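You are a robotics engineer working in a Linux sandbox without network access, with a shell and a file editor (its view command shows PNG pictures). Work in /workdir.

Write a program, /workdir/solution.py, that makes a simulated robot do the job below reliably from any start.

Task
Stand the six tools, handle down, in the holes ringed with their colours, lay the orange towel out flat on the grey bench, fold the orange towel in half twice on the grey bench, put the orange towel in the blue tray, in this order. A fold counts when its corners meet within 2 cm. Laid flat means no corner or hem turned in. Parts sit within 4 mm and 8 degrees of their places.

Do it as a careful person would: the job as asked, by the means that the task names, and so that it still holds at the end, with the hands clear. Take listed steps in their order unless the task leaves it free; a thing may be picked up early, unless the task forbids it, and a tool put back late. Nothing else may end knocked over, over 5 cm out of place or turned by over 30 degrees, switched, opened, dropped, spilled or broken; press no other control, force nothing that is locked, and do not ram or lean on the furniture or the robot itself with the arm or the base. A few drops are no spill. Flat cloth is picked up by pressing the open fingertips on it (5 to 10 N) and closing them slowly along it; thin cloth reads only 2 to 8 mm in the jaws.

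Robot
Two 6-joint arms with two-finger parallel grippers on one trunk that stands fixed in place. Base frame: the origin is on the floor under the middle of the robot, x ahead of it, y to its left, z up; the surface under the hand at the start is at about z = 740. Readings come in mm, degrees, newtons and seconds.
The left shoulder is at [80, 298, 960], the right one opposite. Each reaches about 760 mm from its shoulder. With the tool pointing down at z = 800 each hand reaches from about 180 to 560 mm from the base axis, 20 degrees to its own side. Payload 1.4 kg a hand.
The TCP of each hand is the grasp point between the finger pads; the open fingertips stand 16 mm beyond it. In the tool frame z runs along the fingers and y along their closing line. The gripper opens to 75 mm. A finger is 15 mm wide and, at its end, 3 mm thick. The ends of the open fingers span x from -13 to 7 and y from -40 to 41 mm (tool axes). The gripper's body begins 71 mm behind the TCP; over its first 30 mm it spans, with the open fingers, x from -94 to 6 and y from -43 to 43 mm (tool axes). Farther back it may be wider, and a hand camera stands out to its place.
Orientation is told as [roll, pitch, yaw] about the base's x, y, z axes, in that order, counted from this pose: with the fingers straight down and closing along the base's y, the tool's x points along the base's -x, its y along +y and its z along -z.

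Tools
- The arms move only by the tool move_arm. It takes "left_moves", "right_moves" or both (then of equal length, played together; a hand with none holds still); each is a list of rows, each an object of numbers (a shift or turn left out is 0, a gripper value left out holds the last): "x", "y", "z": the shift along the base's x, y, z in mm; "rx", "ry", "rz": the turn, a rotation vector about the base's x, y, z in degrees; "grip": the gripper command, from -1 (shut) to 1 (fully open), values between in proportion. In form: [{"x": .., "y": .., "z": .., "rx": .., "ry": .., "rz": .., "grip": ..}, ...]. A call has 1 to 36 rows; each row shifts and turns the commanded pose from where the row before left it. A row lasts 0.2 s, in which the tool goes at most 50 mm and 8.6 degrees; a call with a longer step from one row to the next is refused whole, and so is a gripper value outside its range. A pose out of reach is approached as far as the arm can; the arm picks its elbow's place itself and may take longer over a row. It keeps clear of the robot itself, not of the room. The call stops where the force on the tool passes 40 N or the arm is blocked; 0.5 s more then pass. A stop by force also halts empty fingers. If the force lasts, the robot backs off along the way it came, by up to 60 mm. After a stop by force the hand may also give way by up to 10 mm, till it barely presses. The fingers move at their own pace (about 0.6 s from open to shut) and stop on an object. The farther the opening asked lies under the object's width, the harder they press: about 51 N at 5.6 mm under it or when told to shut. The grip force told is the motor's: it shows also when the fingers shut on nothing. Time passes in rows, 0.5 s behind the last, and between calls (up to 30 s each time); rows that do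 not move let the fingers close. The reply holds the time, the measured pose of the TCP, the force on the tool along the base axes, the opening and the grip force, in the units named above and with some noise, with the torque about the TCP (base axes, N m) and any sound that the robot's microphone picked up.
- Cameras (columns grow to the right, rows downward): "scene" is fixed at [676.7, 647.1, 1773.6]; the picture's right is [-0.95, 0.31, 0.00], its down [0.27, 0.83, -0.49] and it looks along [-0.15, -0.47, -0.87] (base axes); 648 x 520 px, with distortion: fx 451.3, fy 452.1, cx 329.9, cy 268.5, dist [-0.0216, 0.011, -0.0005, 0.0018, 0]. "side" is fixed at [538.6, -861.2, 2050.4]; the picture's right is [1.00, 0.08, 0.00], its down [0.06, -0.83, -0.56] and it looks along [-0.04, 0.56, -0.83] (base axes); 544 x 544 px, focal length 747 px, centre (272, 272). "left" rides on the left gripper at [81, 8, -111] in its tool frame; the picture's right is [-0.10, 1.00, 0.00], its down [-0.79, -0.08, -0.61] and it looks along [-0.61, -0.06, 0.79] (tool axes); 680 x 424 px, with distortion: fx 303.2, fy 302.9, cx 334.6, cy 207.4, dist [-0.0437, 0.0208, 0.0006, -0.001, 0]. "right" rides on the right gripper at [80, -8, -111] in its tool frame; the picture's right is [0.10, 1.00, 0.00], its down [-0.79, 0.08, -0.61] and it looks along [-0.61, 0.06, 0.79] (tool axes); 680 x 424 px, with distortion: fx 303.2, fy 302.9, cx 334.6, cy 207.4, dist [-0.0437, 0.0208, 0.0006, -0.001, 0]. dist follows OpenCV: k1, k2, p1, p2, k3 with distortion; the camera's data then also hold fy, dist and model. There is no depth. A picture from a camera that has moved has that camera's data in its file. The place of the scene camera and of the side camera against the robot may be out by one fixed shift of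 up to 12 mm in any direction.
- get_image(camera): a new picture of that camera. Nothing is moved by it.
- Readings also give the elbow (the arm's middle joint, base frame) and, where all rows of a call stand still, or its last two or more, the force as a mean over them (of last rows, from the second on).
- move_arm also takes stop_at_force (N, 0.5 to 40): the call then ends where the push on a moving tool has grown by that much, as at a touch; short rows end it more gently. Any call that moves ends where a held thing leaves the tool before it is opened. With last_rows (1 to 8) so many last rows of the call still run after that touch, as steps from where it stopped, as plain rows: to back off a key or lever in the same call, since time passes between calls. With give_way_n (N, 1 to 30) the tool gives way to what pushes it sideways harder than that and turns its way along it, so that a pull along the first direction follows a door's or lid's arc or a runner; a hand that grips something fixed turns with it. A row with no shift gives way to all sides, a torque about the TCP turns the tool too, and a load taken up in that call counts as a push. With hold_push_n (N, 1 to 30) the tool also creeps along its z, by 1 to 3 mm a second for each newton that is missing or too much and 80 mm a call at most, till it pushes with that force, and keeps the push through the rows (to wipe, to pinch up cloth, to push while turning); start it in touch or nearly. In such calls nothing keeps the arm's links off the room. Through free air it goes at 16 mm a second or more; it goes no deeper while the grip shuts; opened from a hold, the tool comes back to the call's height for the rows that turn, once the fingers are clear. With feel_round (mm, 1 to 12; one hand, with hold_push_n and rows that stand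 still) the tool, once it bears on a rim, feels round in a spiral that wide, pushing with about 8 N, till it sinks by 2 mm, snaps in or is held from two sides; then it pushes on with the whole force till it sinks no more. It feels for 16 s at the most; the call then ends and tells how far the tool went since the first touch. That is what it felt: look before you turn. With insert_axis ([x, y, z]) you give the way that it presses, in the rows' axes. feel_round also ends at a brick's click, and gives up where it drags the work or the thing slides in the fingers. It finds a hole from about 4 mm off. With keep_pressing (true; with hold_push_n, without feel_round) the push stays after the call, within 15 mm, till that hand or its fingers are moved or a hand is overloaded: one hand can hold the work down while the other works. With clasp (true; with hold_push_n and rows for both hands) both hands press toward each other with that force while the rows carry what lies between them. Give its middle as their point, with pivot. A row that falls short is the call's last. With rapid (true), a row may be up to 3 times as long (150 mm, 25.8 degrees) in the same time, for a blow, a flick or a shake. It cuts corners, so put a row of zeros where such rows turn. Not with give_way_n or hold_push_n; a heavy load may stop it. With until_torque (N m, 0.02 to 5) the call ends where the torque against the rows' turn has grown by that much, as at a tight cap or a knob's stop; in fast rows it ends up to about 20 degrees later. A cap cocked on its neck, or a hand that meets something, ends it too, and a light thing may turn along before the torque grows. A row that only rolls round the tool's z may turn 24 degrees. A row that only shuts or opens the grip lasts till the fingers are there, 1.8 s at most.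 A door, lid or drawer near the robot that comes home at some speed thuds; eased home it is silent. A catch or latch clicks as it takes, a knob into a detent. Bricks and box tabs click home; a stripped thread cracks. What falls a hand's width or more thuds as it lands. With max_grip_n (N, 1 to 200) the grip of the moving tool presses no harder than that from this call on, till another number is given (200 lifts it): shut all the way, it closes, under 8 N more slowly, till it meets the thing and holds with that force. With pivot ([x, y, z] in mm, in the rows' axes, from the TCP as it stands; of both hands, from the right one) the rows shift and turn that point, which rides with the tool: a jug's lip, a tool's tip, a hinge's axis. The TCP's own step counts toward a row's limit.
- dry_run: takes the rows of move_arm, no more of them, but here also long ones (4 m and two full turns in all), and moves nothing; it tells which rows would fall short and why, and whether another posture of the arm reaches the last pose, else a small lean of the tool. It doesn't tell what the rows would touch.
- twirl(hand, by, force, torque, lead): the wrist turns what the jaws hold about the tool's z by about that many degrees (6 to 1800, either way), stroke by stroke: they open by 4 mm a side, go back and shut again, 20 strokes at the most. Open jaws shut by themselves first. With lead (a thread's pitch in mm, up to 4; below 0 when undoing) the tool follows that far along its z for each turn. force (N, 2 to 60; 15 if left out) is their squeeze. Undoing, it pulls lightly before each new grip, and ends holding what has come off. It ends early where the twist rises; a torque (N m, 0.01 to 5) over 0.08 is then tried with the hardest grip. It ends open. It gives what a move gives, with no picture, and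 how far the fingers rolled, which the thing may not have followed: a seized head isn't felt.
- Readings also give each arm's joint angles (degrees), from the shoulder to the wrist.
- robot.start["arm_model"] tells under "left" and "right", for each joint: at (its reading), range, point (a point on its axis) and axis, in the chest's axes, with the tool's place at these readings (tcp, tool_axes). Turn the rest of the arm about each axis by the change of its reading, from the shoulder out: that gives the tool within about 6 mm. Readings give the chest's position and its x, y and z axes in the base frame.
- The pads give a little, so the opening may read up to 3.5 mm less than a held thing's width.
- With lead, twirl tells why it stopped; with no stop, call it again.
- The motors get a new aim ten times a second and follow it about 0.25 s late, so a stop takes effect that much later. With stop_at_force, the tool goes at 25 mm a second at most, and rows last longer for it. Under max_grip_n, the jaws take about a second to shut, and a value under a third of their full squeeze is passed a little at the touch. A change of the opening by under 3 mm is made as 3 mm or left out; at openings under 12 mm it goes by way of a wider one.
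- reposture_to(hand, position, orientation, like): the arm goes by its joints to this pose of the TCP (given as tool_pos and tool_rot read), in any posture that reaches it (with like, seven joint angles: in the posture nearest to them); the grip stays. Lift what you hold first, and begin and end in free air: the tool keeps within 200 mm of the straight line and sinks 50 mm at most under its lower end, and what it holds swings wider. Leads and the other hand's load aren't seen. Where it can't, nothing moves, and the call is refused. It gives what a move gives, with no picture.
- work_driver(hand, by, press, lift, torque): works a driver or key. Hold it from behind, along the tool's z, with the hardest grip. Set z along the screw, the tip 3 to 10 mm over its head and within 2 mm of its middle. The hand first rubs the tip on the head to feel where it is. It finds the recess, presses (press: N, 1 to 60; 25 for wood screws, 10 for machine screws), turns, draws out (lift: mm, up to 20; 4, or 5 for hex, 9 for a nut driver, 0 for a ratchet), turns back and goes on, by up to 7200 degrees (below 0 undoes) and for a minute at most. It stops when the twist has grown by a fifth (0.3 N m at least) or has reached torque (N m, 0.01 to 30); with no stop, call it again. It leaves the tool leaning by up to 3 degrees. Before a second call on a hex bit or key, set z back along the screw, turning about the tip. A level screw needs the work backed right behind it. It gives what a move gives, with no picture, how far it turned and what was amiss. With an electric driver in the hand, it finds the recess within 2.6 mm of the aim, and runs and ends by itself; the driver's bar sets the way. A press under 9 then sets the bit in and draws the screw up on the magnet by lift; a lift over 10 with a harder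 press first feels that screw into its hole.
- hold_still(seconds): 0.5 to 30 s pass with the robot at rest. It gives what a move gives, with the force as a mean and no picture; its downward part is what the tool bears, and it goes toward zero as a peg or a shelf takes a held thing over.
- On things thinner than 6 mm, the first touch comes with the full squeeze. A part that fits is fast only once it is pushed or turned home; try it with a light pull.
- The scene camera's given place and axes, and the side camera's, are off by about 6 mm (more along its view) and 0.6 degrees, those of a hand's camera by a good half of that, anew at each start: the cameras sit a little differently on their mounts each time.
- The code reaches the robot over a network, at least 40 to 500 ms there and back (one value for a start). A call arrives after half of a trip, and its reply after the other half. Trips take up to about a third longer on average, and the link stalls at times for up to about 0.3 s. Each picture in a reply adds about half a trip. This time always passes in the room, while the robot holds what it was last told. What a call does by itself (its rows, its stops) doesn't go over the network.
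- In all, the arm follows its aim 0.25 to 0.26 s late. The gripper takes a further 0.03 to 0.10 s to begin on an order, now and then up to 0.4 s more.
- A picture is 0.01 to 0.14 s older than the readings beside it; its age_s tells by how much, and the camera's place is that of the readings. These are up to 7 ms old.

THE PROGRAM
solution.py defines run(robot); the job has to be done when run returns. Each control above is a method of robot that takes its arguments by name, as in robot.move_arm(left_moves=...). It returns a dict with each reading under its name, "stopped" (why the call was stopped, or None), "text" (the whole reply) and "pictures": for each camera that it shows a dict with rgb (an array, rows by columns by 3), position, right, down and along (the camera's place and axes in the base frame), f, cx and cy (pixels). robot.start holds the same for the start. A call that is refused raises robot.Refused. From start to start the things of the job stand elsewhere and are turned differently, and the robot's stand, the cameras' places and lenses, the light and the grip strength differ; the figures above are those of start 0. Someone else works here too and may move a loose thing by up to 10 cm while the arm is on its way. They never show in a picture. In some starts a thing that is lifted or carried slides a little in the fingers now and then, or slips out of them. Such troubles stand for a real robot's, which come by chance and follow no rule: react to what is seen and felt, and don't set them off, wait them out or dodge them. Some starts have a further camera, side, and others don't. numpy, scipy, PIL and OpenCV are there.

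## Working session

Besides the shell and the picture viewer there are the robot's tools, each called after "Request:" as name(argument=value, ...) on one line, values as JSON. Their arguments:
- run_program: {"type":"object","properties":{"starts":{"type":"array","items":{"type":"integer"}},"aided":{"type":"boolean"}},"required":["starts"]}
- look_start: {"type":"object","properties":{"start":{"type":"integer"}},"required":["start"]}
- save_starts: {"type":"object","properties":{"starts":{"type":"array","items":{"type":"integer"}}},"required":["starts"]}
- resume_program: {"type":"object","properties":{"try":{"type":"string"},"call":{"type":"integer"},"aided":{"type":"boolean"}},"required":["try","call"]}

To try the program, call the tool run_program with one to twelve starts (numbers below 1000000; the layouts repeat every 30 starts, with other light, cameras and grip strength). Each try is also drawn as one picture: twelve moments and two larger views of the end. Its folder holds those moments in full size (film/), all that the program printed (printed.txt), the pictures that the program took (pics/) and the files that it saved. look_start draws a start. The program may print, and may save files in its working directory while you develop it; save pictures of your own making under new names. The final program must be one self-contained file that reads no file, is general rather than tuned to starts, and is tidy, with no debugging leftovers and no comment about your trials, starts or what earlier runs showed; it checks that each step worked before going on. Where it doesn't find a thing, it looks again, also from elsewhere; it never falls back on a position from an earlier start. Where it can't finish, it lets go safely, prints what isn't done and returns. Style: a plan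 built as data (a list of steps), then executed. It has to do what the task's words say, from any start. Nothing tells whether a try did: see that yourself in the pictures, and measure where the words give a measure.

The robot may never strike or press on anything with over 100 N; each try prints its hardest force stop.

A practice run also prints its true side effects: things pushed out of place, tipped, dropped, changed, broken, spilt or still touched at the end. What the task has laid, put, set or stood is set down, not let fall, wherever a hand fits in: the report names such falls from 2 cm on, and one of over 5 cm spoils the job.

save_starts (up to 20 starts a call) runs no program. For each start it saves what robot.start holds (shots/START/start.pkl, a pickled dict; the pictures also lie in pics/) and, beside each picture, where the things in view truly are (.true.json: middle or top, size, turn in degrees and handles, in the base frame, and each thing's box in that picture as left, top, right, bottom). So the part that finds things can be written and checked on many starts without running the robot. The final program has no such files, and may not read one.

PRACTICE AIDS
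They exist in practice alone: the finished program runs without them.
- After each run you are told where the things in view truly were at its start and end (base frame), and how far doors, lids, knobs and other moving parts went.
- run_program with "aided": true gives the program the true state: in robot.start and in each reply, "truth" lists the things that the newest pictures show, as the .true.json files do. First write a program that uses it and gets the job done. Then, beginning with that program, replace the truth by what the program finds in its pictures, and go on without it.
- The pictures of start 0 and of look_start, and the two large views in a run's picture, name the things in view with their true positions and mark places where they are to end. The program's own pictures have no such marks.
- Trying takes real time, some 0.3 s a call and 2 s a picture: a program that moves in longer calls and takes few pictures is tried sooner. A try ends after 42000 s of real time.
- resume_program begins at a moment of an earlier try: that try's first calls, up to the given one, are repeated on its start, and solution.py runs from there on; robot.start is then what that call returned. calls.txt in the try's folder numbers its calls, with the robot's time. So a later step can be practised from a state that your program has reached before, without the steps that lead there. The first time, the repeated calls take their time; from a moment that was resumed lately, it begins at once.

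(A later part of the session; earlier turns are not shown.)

```bash
cd /workdir; ls runs | tail -4; for s in 61 63 68 71 72 73 74 76; do echo "== $s"; awk '/STEP fold the towel in half$/{p=1} /STEP turn|STEP lay/{p=0} p' runs/057_start$s/log.txt | grep "corner\|shut\|held\|before\|down\|DONE" | cut -c1-300; done
```

```text
064_start73
065_start73
066_start73
067_start73
== 61
 326.8 #157   corner left 0 [263.2  75.9] [0.3 0.3] [88.  0.  0. 88.] 1.0
 326.8 #158   corner right 1 [ 255.3 -207.9] [-3.1  6.5] [72. 88.  0.  0.] 0.96
 338.2 #164   shut [ 6.9 -4.4  3.1] [-0.3  0.1 13.3] 6.5 [8.4 5.1 2.2] [-1.8 -0.9  7.9] 5.2 | [[292,75,747],[284,-194,757],[667,-218,746],[666,77,743]] 0.97
 338.2 #164   held [ 22.  -25.3   3.1] 6.5 [23.3 26.2  2.2] 5.2 | [[666.0,77.0,743.0],[292.0,75.0,747.0],[667.0,-218.0,746.0],[284.0,-194.0,757.0]]
 349.4 #170   corner left 3 [516.4  70.9] [-1.7 -5.6] [ 0.  0. 80. 88.] 1.0
 349.4 #170   corner right 2 [ 514.  -222.2] [-5.1  1.4] [ 0. 80. 88.  0.] 1.0
 352.9 #171   before [ 0.1 -2.4 15.7] 3.9 [-1.2  3.2 18.4] 5.2 | [[522.0,76.0,743.0],[493.0,54.0,761.0],[521.0,-220.0,746.0],[473.0,-207.0,777.0]]
 355.5 #173   down [486.4  33.5] [-1.1 -0.7 16.8] 3.9 [ 468.2 -203.2] [ 1.3  0.1 13.7] 5.2 gap 232.36 237.39 | [[522.0,76.0,743.0],[492.0,55.0,762.0],[521.0,-220.0,745.0],[476.0,-210.0,773.0]]
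 363.9 #180 DONE fold the towel in half open 0.53 top 766.0 pairs [273. 269.  30.  14. 298. 295.] by height [[0, 0, 743], [-3, -295, 746], [14, -27, 751], [-17, -298, 755]] tray ([509.0, -409.0, 755.0], -90.0) | [[525.0,75.0,743.0],[539.0,48.0,751.0],[522.0,-220.0,746.0],[508.0,-223.0,755.0]]
== 63
== 68
 311.2 #160   corner left 0 [235.   66.1] [3.  1.8] [88.  0.  0. 88.] 1.0
 311.2 #161   corner right 1 [ 223.3 -222. ] [-2.8  5.1] [80. 88.  0.  0.] 1.0
 321.7 #167   shut [ 4.1 -1.3  4.6] [-0.6  0.4 12.9] 4.0 [6.8 3.2 0.5] [-1.9 -1.7  6.3] 4.0 | [[259,54,763],[252,-193,766],[622,-232,743],[629,63,749]] 0.95
 321.7 #167   held [ 19.1 -22.3   4.6] 4.0 [21.7 24.3  0.5] 4.0 | [[629.0,63.0,749.0],[259.0,54.0,763.0],[622.0,-232.0,743.0],[252.0,-193.0,766.0]]
 332.1 #173   corner left 3 [467.1  61.5] [ 2.  -1.8] [ 0.  0. 88. 88.] 1.0
 332.1 #173   corner right 2 [ 460.4 -232.5] [-5.7  5.4] [ 0. 80. 80.  0.] 1.0
 335.4 #174   before [ 0.1 -3.4 18.3] 4.0 [ 1.4  1.3 16.5] 3.6 | [[471.0,64.0,749.0],[434.0,31.0,779.0],[471.0,-231.0,743.0],[431.0,-213.0,786.0]]
 337.8 #176   down [429.2  27.1] [-0.8 -1.5 15.4] 4.0 [ 422.4 -219.5] [-1.9  0.1 16.8] 3.6 gap 241.71 246.72 | [[470.0,64.0,749.0],[433.0,33.0,776.0],[472.0,-230.0,744.0],[429.0,-215.0,786.0]]
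 345.4 #183 NOT DONE fold the towel in half open 0.5 top 780.0 pairs [272. 272.  29.  48. 297. 294.] by height [[0, 0, 743], [-9, 294, 749], [-26, 271, 779], [-48, 0, 780]] tray ([487.0, -417.0, 755.0], -91.0) | [[465.0,66.0,749.0],[448.0,43.0,779.0],[474.0,-228.0,743.0],[426.0,-228.0,780.0]]
== 71
== 72
 315.3 #147   corner left 0 [243.2 106. ] [1.1 0.5] [88.  0.  0. 80.] 1.0
 315.3 #148   corner right 1 [ 254.9 -174.2] [-4.   8.4] [64. 88.  0.  0.] 0.95
 327.1 #154   shut [ 6.3 -2.8  3.6] [-1.5  1.4  8.4] 4.0 [6.1 2.4 1.9] [1.2 0.7 1.4] 3.4 | [[268,100,744],[266,-175,764],[649,-182,747],[648,115,743]] 0.95
 327.1 #154   held [ 21.2 -24.2   3.6] 4.0 [21.2 23.1  1.9] 3.4 | [[648.0,115.0,743.0],[268.0,100.0,744.0],[649.0,-182.0,747.0],[266.0,-175.0,764.0]]
 338.3 #160   corner left 3 [485.1 110.1] [-3.4 -2.2] [ 0.  0. 88. 88.] 1.0
 338.3 #160   corner right 2 [ 496.7 -179. ] [0.9 5.7] [ 0. 88. 88.  0.] 1.0
 342.0 #161   before [ 1.2 -5.4 18.6] 4.0 [-0.2  4.7 15. ] 3.4 | [[489.0,103.0,743.0],[459.0,78.0,761.0],[487.0,-193.0,747.0],[442.0,-191.0,779.0]]
 346.1 #164   down [455.8  73.2] [ 1.1 -0.9 18.2] 4.0 [ 450.5 -165. ] [ 0.4  0.3 14.9] 3.4 gap 233.25 238.26 | [[489.0,103.0,743.0],[460.0,82.0,761.0],[488.0,-194.0,747.0],[444.0,-194.0,779.0]]
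 354.5 #171 DONE fold the towel in half open 0.53 top 760.0 pairs [288. 273.  26.  21. 310. 296.] by height [[0, 0, 743], [-1, -296, 746], [-17, -310, 747], [12, -23, 756]] tray ([412.0, -368.0, 755.0], -91.0) | [[489.0,103.0,743.0],[501.0,80.0,756.0],[488.0,-193.0,746.0],[472.0,-207.0,747.0]]
== 73
 267.9 #136   corner left 0 [255.2 126.2] [0.2 0.5] [88.  0.  0. 80.] 1.0
 267.9 #137   corner right 1 [ 254.7 -161.2] [-0.1 -0.3] [88. 88.  0.  0.] 1.0
 276.9 #142   shut [6.7 1.4 2.5] [-1.   0.2 10.8] 4.2 [9.1 0.  1.5] [-1.4 -2.   6.8] 5.2 | [[283,124,746],[282,-152,769],[661,-173,744],[660,122,743]] 0.94
 276.9 #142   held [ 21.7 -19.7   2.5] 4.2 [24.1 21.   1.5] 5.2 | [[660.0,122.0,743.0],[283.0,124.0,746.0],[661.0,-173.0,744.0],[282.0,-152.0,769.0]]
 287.1 #148   corner left 3 [485.7 122.8] [-1.3 -3. ] [ 0.  0. 80. 88.] 1.0
 287.1 #148   corner right 2 [ 486.1 -171.9] [-4.4 -1.2] [ 0. 80. 96.  0.] 1.0
 290.2 #149   before [-0.8 -3.1 17.2] 4.0 [ 0.8  2.4 16.2] 5.2 | [[491.0,124.0,743.0],[462.0,106.0,761.0],[490.0,-171.0,744.0],[446.0,-167.0,787.0]]
 292.5 #151   down [455.9  90.8] [-1.5 -0.1 15.9] 4.0 [ 440.2 -160.5] [ 0.9  0.5 16.3] 5.2 gap 246.79 251.81 | [[491.0,124.0,743.0],[461.0,109.0,759.0],[490.0,-171.0,744.0],[446.0,-169.0,787.0]]
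 299.9 #158 DONE fold the towel in half open 0.51 top 760.0 pairs [291. 277.  23.  17. 308. 295.] by height [[0, 0, 743], [11, 13, 743], [12, 308, 743], [26, 290, 750]] tray ([456.0, -345.0, 755.0], -90.0) | [[491.0,124.0,743.0],[505.0,106.0,750.0],[490.0,-171.0,743.0],[479.0,-184.0,743.0]]
== 74
 348.4 #168   corner left 0 [244.9 126.9] [3.  1.5] [88.  0.  0. 88.] 1.0
 348.4 #169   corner right 1 [ 250.6 -157.8] [-1.1  2.4] [80. 88.  0.  0.] 1.0
 359.2 #175   shut [ 5.8 -0.3  1.6] [-0.5  0.6 10.7] 6.4 [ 3.5  1.7 -0.3] [-0.7  0.2 11.1] 5.9 | [[276,126,747],[278,-145,762],[653,-164,743],[654,132,743]] 0.94
 359.2 #175   held [ 20.8 -21.4   1.6] 6.4 [18.5 22.6 -0.3] 5.9 | [[654.0,132.0,743.0],[276.0,126.0,747.0],[653.0,-164.0,743.0],[278.0,-145.0,762.0]]
 369.7 #181   corner left 3 [478.2 124.1] [-1.4 -1.1] [ 0.  0. 88. 80.] 1.0
 369.7 #181   corner right 2 [ 480.7 -169.8] [-2.3  2.3] [ 0. 80. 88.  0.] 1.0
 373.0 #182   before [ 0.1 -3.5 17.2] 3.9 [-0.1  4.1 17.1] 4.8 | [[490.0,121.0,743.0],[459.0,103.0,764.0],[487.0,-175.0,743.0],[443.0,-164.0,782.0]]
 374.3 #183   down [448.4  90.3] [-0.7 -0.5 16. ] 3.9 [ 434.7 -155.1] [ 1.  -0.1 17.4] 4.8 gap 240.81 245.82 | [[490.0,121.0,743.0],[458.0,106.0,763.0],[488.0,-175.0,743.0],[445.0,-167.0,782.0]]
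 382.4 #190 DONE fold the towel in half open 0.53 top 761.0 pairs [289. 278.  21.  14. 306. 296.] by height [[0, 0, 743], [-2, -296, 743], [-12, -306, 747], [10, -18, 755]] tray ([301.0, -385.0, 755.0], -100.0) | [[490.0,121.0,743.0],[500.0,103.0,755.0],[488.0,-175.0,743.0],[478.0,-185.0,747.0]]
== 76
```

```bash
cd /workdir; for s in 61 72 73 74; do echo "== $s"; awk '/STEP turn/{p=1} /STEP put|STEP lay/{p=0} p' runs/057_start$s/log.txt | grep "TURN\|pressed\|corner\|shut\|held\|before\|down\|DONE\|slab" | sed 's/tray (.*)//; s/by height.*\]\] //' | cut -c1-260; done
```

```text
== 61
 363.9 #180   TURN 92.32 [16.6 -2.9] 42.68 | [[525.0,75.0,743.0],[539.0,48.0,751.0],[522.0,-220.0,746.0],[508.0,-223.0,755.0]]
 375.0 #183   pressed 1.5 l [-2.8  2.8 -5.6] [-1.   0.2  2.9] r [-4.2 -0.6 -5.6] [-0.6  0.   2.2] | [[538,49,751],[508,-223,755],[522,-220,745],[524,76,743]] 0.53
 394.3 #195   slab [[289, 64], [220, -125], [501, -237], [575, -53]] [303. 203. 309. 199.] 0.93 lack [ 3.4  6.7  2.6 11. ] creased 8.0 | [[328,65,755],[573,-51,755],[573,-37,746],[299,64,743]] 0.52
 394.3 #195 NOT DONE turn the towel lengthwise open 0.52 top 765.0 pairs [271. 265.  29.  14. 297. 292.]  | [[299.0,64.0,743.0],[328.0,65.0,755.0],[573.0,-37.0,746.0],[573.0,-51.0,755.0]]
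 394.3 #195   slab [[289, 64], [220, -125], [501, -237], [575, -53]] [303. 203. 309. 199.] 0.93 lack [ 3.4  6.7  2.6 11. ] creased 8.0 | [[328,65,755],[573,-51,755],[573,-37,746],[299,64,743]] 0.52
 394.3 #195   TURN 22.1 [36.   6.9] 112.9 | [[299.0,64.0,743.0],[328.0,65.0,755.0],[573.0,-37.0,746.0],[573.0,-51.0,755.0]]
 404.9 #198   pressed 1.5 l [-1.4  0.9 -4.5] [-1.3  1.   4.5] r [-2.8 -2.5 -5.3] [0.3 0.5 1.4] | [[329,65,755],[573,-51,755],[573,-37,746],[299,64,743]] 0.52
 416.6 #206   slab [[287, 50], [233, -145], [526, -227], [579, -36]] [304. 203. 304. 198.] 0.91 lack [3.5 8.3 2.7 9.4] creased 0.0 | [[325,55,755],[578,-36,755],[576,-22,746],[295,51,743]] 0.52
 416.6 #206 NOT DONE turn the towel lengthwise open 0.52 top 765.0 pairs [269. 263.  30.  14. 296. 290.]  | [[295.0,51.0,743.0],[325.0,55.0,755.0],[576.0,-22.0,746.0],[578.0,-36.0,755.0]]
 416.6 #206   slab [[287, 50], [233, -145], [526, -227], [579, -36]] [304. 203. 304. 198.] 0.91 lack [3.5 8.3 2.7 9.4] creased 0.0 | [[325,55,755],[578,-36,755],[576,-22,746],[295,51,743]] 0.52
 416.6 #206   TURN 16.05 [26.3  8.6] 118.95 | [[295.0,51.0,743.0],[325.0,55.0,755.0],[576.0,-22.0,746.0],[578.0,-36.0,755.0]]
 427.3 #209   pressed 1.5 l [ 0.2  0.9 -4. ] [ 0.1 -0.2  3.3] r [-5.8 -3.  -7.7] [-1.7 -0.3  1.8] | [[325,55,755],[578,-36,755],[576,-22,746],[295,51,743]] 0.52
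 438.4 #217   slab [[276, 23], [279, -183], [582, -186], [583, 17]] [303. 206. 307. 204.] 0.92 lack [ 5.5  6.5  4.5 10.3] creased 0.0 | [[313,34,752],[585,10,755],[580,23,746],[286,22,743]] 0.52
 438.4 #217 DONE turn the towel lengthwise open 0.52 top 765.0 pairs [273. 267.  30.  14. 299. 294.]  | [[286.0,22.0,743.0],[313.0,34.0,752.0],[580.0,23.0,746.0],[585.0,10.0,755.0]]
 444.2 #219   corner left 0 [276.4  18.5] [ 0.2 -0.4] [88.  0.  0. 88.] 1.0
 444.2 #220   corner right 1 [ 278.5 -161.7] [-1.2  2.5] [88. 88.  0.  0.] 1.0
 454.5 #225   shut [-1.9 -6.   4.8] [-3.5  2.2 12.7] 6.2 [-3.5  2.1  3. ] [-3.3 -0.9 12.3] 5.7 | [[313,28,760],[579,10,755],[568,25,746],[311,16,745]] 0.46
 454.5 #225   held [ 31.  -27.    4.8] 6.2 [29.5 23.1  3. ] 5.7 | [[311.0,16.0,745.0],[313.0,28.0,760.0],[568.0,25.0,746.0],[579.0,10.0,755.0]]
 462.9 #231   corner left 3 [500.5  18.8] [-4.8 -1.3] [ 0.  0. 64. 72.] 0.83
 462.9 #231   corner right 2 [ 496.  -183.1] [-5.9  0.8] [ 0. 16. 88.  0.] 1.0
 466.5 #232   before [-1.7 -4.2 24.2] 6.0 [-0.7  2.4 26.1] 5.2 | [[472.0,14.0,766.0],[486.0,28.0,776.0],[498.0,25.0,744.0],[513.0,9.0,753.0]]
 469.1 #234   down [469.1  -6.6] [ 0.1 -1.4 23.5] 6.0 [ 471.6 -141.8] [-1.5  0.4 21.4] 5.2 gap 130.16 135.17 | [[473.0,17.0,765.0],[488.0,30.0,775.0],[500.0,25.0,745.0],[514.0,8.0,752.0]]
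 477.6 #241   slab [[360, 16], [362, -188], [511, -188], [501, 20]] [149. 205. 142. 209.] 0.9 lack [2.  7.4 7.4 2.9] creased 0.0 | [[502,30,751],[518,8,743],[502,24,743],[503,17,776]] 0.26
 477.6 #241 DONE fold the towel in half again open 0.26 top 776.0 pairs [27.  6. 13. 23. 17.  7.]  | [[503.0,17.0,776.0],[502.0,30.0,751.0],[502.0,24.0,743.0],[518.0,8.0,743.0]]
== 72
 354.5 #171   TURN 90.74 [13.4 17.5] 44.26 | [[489.0,103.0,743.0],[501.0,80.0,756.0],[488.0,-193.0,746.0],[472.0,-207.0,747.0]]
 366.3 #174   pressed 1.5 l [-2.3  0.5 -3.6] [-0.3  0.3  2.2] r [-1.2 -2.  -6.7] [ 0.3 -0.1  2.5] | [[501,80,756],[472,-207,747],[488,-193,746],[489,103,743]] 0.53
 385.2 #186   slab [[246, 89], [253, -109], [548, -143], [564, 54]] [298. 199. 320. 198.] 0.89 lack [14.9  0.7  2.  11.8] creased 0.0 | [[277,86,755],[560,35,747],[547,51,746],[253,78,743]] 0.52
 385.2 #186 DONE turn the towel lengthwise open 0.52 top 760.0 pairs [288. 272.  25.  21. 310. 295.]  | [[253.0,78.0,743.0],[277.0,86.0,755.0],[547.0,51.0,746.0],[560.0,35.0,747.0]]
 391.3 #188   corner left 0 [246.2  78.5] [-0.8 -2.5] [88.  0.  0. 88.] 1.0
 391.3 #189   corner right 1 [ 252.8 -102.3] [-0.2  0.7] [96. 88.  0.  0.] 1.0
 400.4 #193   shut [-0.1 -2.5  5. ] [-3.8  2.  13.2] 6.5 [1.2 3.9 1.5] [-3.7 -1.6 11.7] 8.0 | [[291,83,762],[556,38,747],[542,55,746],[282,67,755]] 0.47
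 400.4 #193   held [ 32.8 -23.5   5. ] 6.5 [34.3 24.8  1.5] 8.0 | [[282.0,67.0,755.0],[291.0,83.0,762.0],[542.0,55.0,746.0],[556.0,38.0,747.0]]
 408.8 #199   corner left 3 [473.2  75.9] [-5.3  7.6] [ 0.  0. 80. 72.] 0.84
 408.8 #199   corner right 2 [ 481.5 -126.3] [2.6 4.7] [ 0. 88. 88.  0.] 1.0
 412.3 #200   before [-0.2 -4.8 25.1] 6.5 [ 2.2  3.9 23.1] 7.6 | [[445.0,55.0,776.0],[455.0,71.0,778.0],[460.0,73.0,743.0],[477.0,59.0,748.0]]
 416.4 #203   down [442.2  53.4] [-0.2 -1.6 23.5] 6.5 [450.4 -84. ] [ 1.1  1.3 23.1] 7.6 gap 132.64 137.66 | [[445.0,58.0,775.0],[456.0,74.0,777.0],[460.0,74.0,743.0],[478.0,60.0,748.0]]
 424.9 #210   slab [[323, 66], [358, -134], [499, -122], [475, 82]] [141. 203. 153. 207.] 0.83 lack [2.4 1.2 1.3 4.2] creased 0.0 | [[473,75,749],[478,60,746],[461,74,744],[477,65,767]] 0.26
 424.9 #210 DONE fold the towel in half again open 0.26 top 783.0 pairs [16. 12. 11. 22.  5. 18.]  | [[477.0,65.0,767.0],[473.0,75.0,749.0],[461.0,74.0,744.0],[478.0,60.0,746.0]]
== 73
 299.9 #158   TURN 92.17 [19.4 13. ] 42.83 | [[491.0,124.0,743.0],[505.0,106.0,750.0],[490.0,-171.0,743.0],[479.0,-184.0,743.0]]
 311.2 #162   pressed 1.5 l [-5.7  3.1 -5.4] [-4.   2.5  5.5] r [-3.9 -3.5 -6.6] [-0.5  0.4  2.2] | [[504,107,751],[479,-184,743],[490,-171,743],[491,124,743]] 0.51
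 328.8 #174   slab [[244, 110], [245, -95], [544, -128], [552, 67]] [301. 206. 312. 196.] 0.84 lack [13.   1.3  3.5  5.9] creased 0.0 | [[273,109,750],[559,69,743],[546,80,743],[254,96,743]] 0.52
 328.8 #174 NOT DONE turn the towel lengthwise open 0.52 top 761.0 pairs [289. 275.  23.  17. 306. 292.]  | [[254.0,96.0,743.0],[273.0,109.0,750.0],[546.0,80.0,743.0],[559.0,69.0,743.0]]
 328.8 #174   slab [[244, 110], [245, -95], [544, -128], [552, 67]] [301. 206. 312. 196.] 0.84 lack [13.   1.3  3.5  5.9] creased 0.0 | [[273,109,750],[559,69,743],[546,80,743],[254,96,743]] 0.52
 328.8 #174   TURN 7.1 [ 9.2 -2.2] 37.9 | [[254.0,96.0,743.0],[273.0,109.0,750.0],[546.0,80.0,743.0],[559.0,69.0,743.0]]
 340.6 #178   pressed 1.5 l [-2.3  1.6 -5.5] [ 1.3 -1.3  3.9] r [-2.6 -4.6 -6.2] [0.1 0.6 2.3] | [[273,109,750],[557,71,743],[545,82,743],[254,96,743]] 0.52
 350.2 #186   slab [[237, 86], [267, -117], [558, -112], [548, 94]] [292. 206. 311. 207.] 0.83 lack [17.8  1.8  2.5 13. ] creased 0.0 | [[265,89,750],[555,86,743],[542,96,743],[249,74,743]] 0.52
 350.2 #186 DONE turn the towel lengthwise open 0.52 top 760.0 pairs [290. 277.  22.  16. 306. 294.]  | [[249.0,74.0,743.0],[265.0,89.0,750.0],[542.0,96.0,743.0],[555.0,86.0,743.0]]
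 355.2 #188   corner left 0 [238.5  84.1] [0.6 0.4] [80.  0.  0. 72.] 0.89
 355.2 #189   corner right 1 [ 267.5 -108.3] [ 1.7 -1.9] [96. 88.  0.  0.] 1.0
 365.4 #195   shut [-0.4 -4.7  4.6] [-3.7  2.3 16.2] 3.8 [-3.3  1.   1.8] [-3.4 -1.6 11.9] 12.4 | [[281,82,761],[550,89,743],[536,99,743],[281,71,749]] 0.47
 365.4 #195   held [ 31.9 -25.6   4.6] 3.8 [29.9 22.5  1.8] 12.4 | [[281.0,71.0,749.0],[281.0,82.0,761.0],[536.0,99.0,743.0],[550.0,89.0,743.0]]
 373.1 #201   corner left 3 [466.8  88. ] [-7.5 -0.9] [ 0.  0. 80. 64.] 0.88
 373.1 #201   corner right 2 [ 492.2 -119.3] [ 3.  -6.4] [ 0. 88. 96.  0.] 1.0
 376.2 #202   before [-0.4 -4.2 23.5] 3.4 [-0.4  2.5 23.6] 12.4 | [[446.0,66.0,768.0],[450.0,76.0,780.0],[460.0,88.0,743.0],[475.0,80.0,743.0]]
 378.6 #204   down [437.7  61.1] [ 0.2 -1.6 23.9] 3.4 [458.8 -88.9] [ 0.6  1.5 23.2] 12.4 gap 146.49 151.52 | [[447.0,68.0,768.0],[450.0,79.0,780.0],[461.0,89.0,743.0],[476.0,81.0,743.0]]
 386.2 #211   slab [[315, 55], [367, -146], [507, -114], [465, 93]] [144. 208. 154. 211.] 0.83 lack [2.3 6.2 0.4 7.3] creased 0.0 | [[466,86,755],[476,81,743],[460,89,743],[458,74,769]] 0.27
 386.2 #211 DONE fold the towel in half again open 0.27 top 780.0 pairs [11.  7. 14. 18. 19. 15.]  | [[458.0,74.0,769.0],[466.0,86.0,755.0],[460.0,89.0,743.0],[476.0,81.0,743.0]]
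== 74
 382.4 #190   TURN 90.51 [25.1 19.1] 44.49 | [[490.0,121.0,743.0],[500.0,103.0,755.0],[488.0,-175.0,743.0],[478.0,-185.0,747.0]]
 394.6 #194   pressed 1.5 l [ 4.5 -3.3 -5.6] [-5.6  3.6  1.4] r [-3.9 -2.9 -6.2] [0.1 0.2 1.9] | [[500,103,755],[478,-185,747],[488,-175,743],[490,121,743]] 0.53
 413.0 #206   slab [[247, 96], [248, -104], [546, -129], [556, 65]] [299. 201. 310. 195.] 0.87 lack [11.1  2.7  3.1  1.5] creased 0.0 | [[280,99,755],[566,63,747],[556,73,743],[261,91,743]] 0.52
 413.0 #206 DONE turn the towel lengthwise open 0.52 top 760.0 pairs [288. 277.  21.  14. 306. 296.]  | [[261.0,91.0,743.0],[280.0,99.0,755.0],[556.0,73.0,743.0],[566.0,63.0,747.0]]
 418.5 #208   corner left 0 [246.4  93.1] [0.6 0.8] [88.  0.  0. 88.] 1.0
 418.5 #209   corner right 1 [248.6 -92.6] [-0.3  1.3] [88. 88.  0.  0.] 1.0
 429.5 #215   shut [-3.6 -2.9  4.1] [-3.2  1.3 14. ] 6.2 [-4.   2.7  1.4] [-3.6 -1.9 11.9] 12.3 | [[291,88,766],[559,67,747],[548,79,743],[288,85,744]] 0.47
 429.5 #215   held [ 29.4 -23.9   4.1] 6.2 [29.1 23.7  1.4] 12.3 | [[288.0,85.0,744.0],[291.0,88.0,766.0],[548.0,79.0,743.0],[559.0,67.0,747.0]]
 437.5 #221   corner left 3 [472.3  88.1] [-4.3  4.2] [ 0.  0. 80. 72.] 0.92
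 437.5 #221   corner right 2 [ 468.1 -119.3] [ -1.6 -11.4] [  0.  88. 104.   0.] 1.0
 440.9 #222   before [ 0.7 -4.7 24.2] 3.9 [-2.2  4.2 22.9] 12.0 | [[451.0,75.0,766.0],[459.0,78.0,785.0],[478.0,84.0,743.0],[489.0,74.0,748.0]]
 443.4 #224   down [440.5  66.3] [ 1.4 -0.6 22. ] 3.9 [438.6 -76.8] [ 0.3  0.4 23.8] 12.0 gap 138.09 143.1 | [[452.0,80.0,764.0],[459.0,82.0,782.0],[478.0,85.0,743.0],[489.0,74.0,748.0]]
 451.9 #231   slab [[327, 83], [333, -120], [485, -121], [471, 85]] [152. 204. 144. 207.] 0.89 lack [2.7 4.7 5.9 1. ] creased 0.0 | [[484,88,755],[487,76,745],[476,86,743],[475,77,772]] 0.27
 451.9 #231 DONE fold the towel in half again open 0.27 top 778.0 pairs [12.  8. 14. 15. 12.  9.]  | [[475.0,77.0,772.0],[484.0,88.0,755.0],[476.0,86.0,743.0],[487.0,76.0,745.0]]
```

```bash
cd /workdir; BOX='(200,-230),(620,160)' python3 dev/top.py 057 'hover' right 4 0.9 61 72 74; cp dev/m.png dev/m1.png; ls runs/057_start61/ | grep pkl | tr '\n' ' '
```

```text
10
cp_155.pkl cp_180.pkl cp_217.pkl cp_241.pkl cp_29.pkl d001_over.pkl d002_wall.pkl d003_over.pkl d004_tip.pkl d005_trail.pkl d006_tip.pkl d007_tips.pkl d008_tip.pkl d009_over.pkl d010_tip.pkl d011_tip.pkl d012_over.pkl d013_over.pkl d014_over.pkl d015_after.pkl d016_hover.pkl d017_hover.pkl d018_apex.pkl d019_apex.pkl d020_near.pkl d021_after.pkl d022_after.pkl d023_after.pkl d024_after.pkl d025_hover.pkl d026_hover.pkl d027_apex.pkl d028_apex.pkl d029_near.pkl d030_after.pkl d031_hover.pkl d032_carried.pkl d033_after.pkl 
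```

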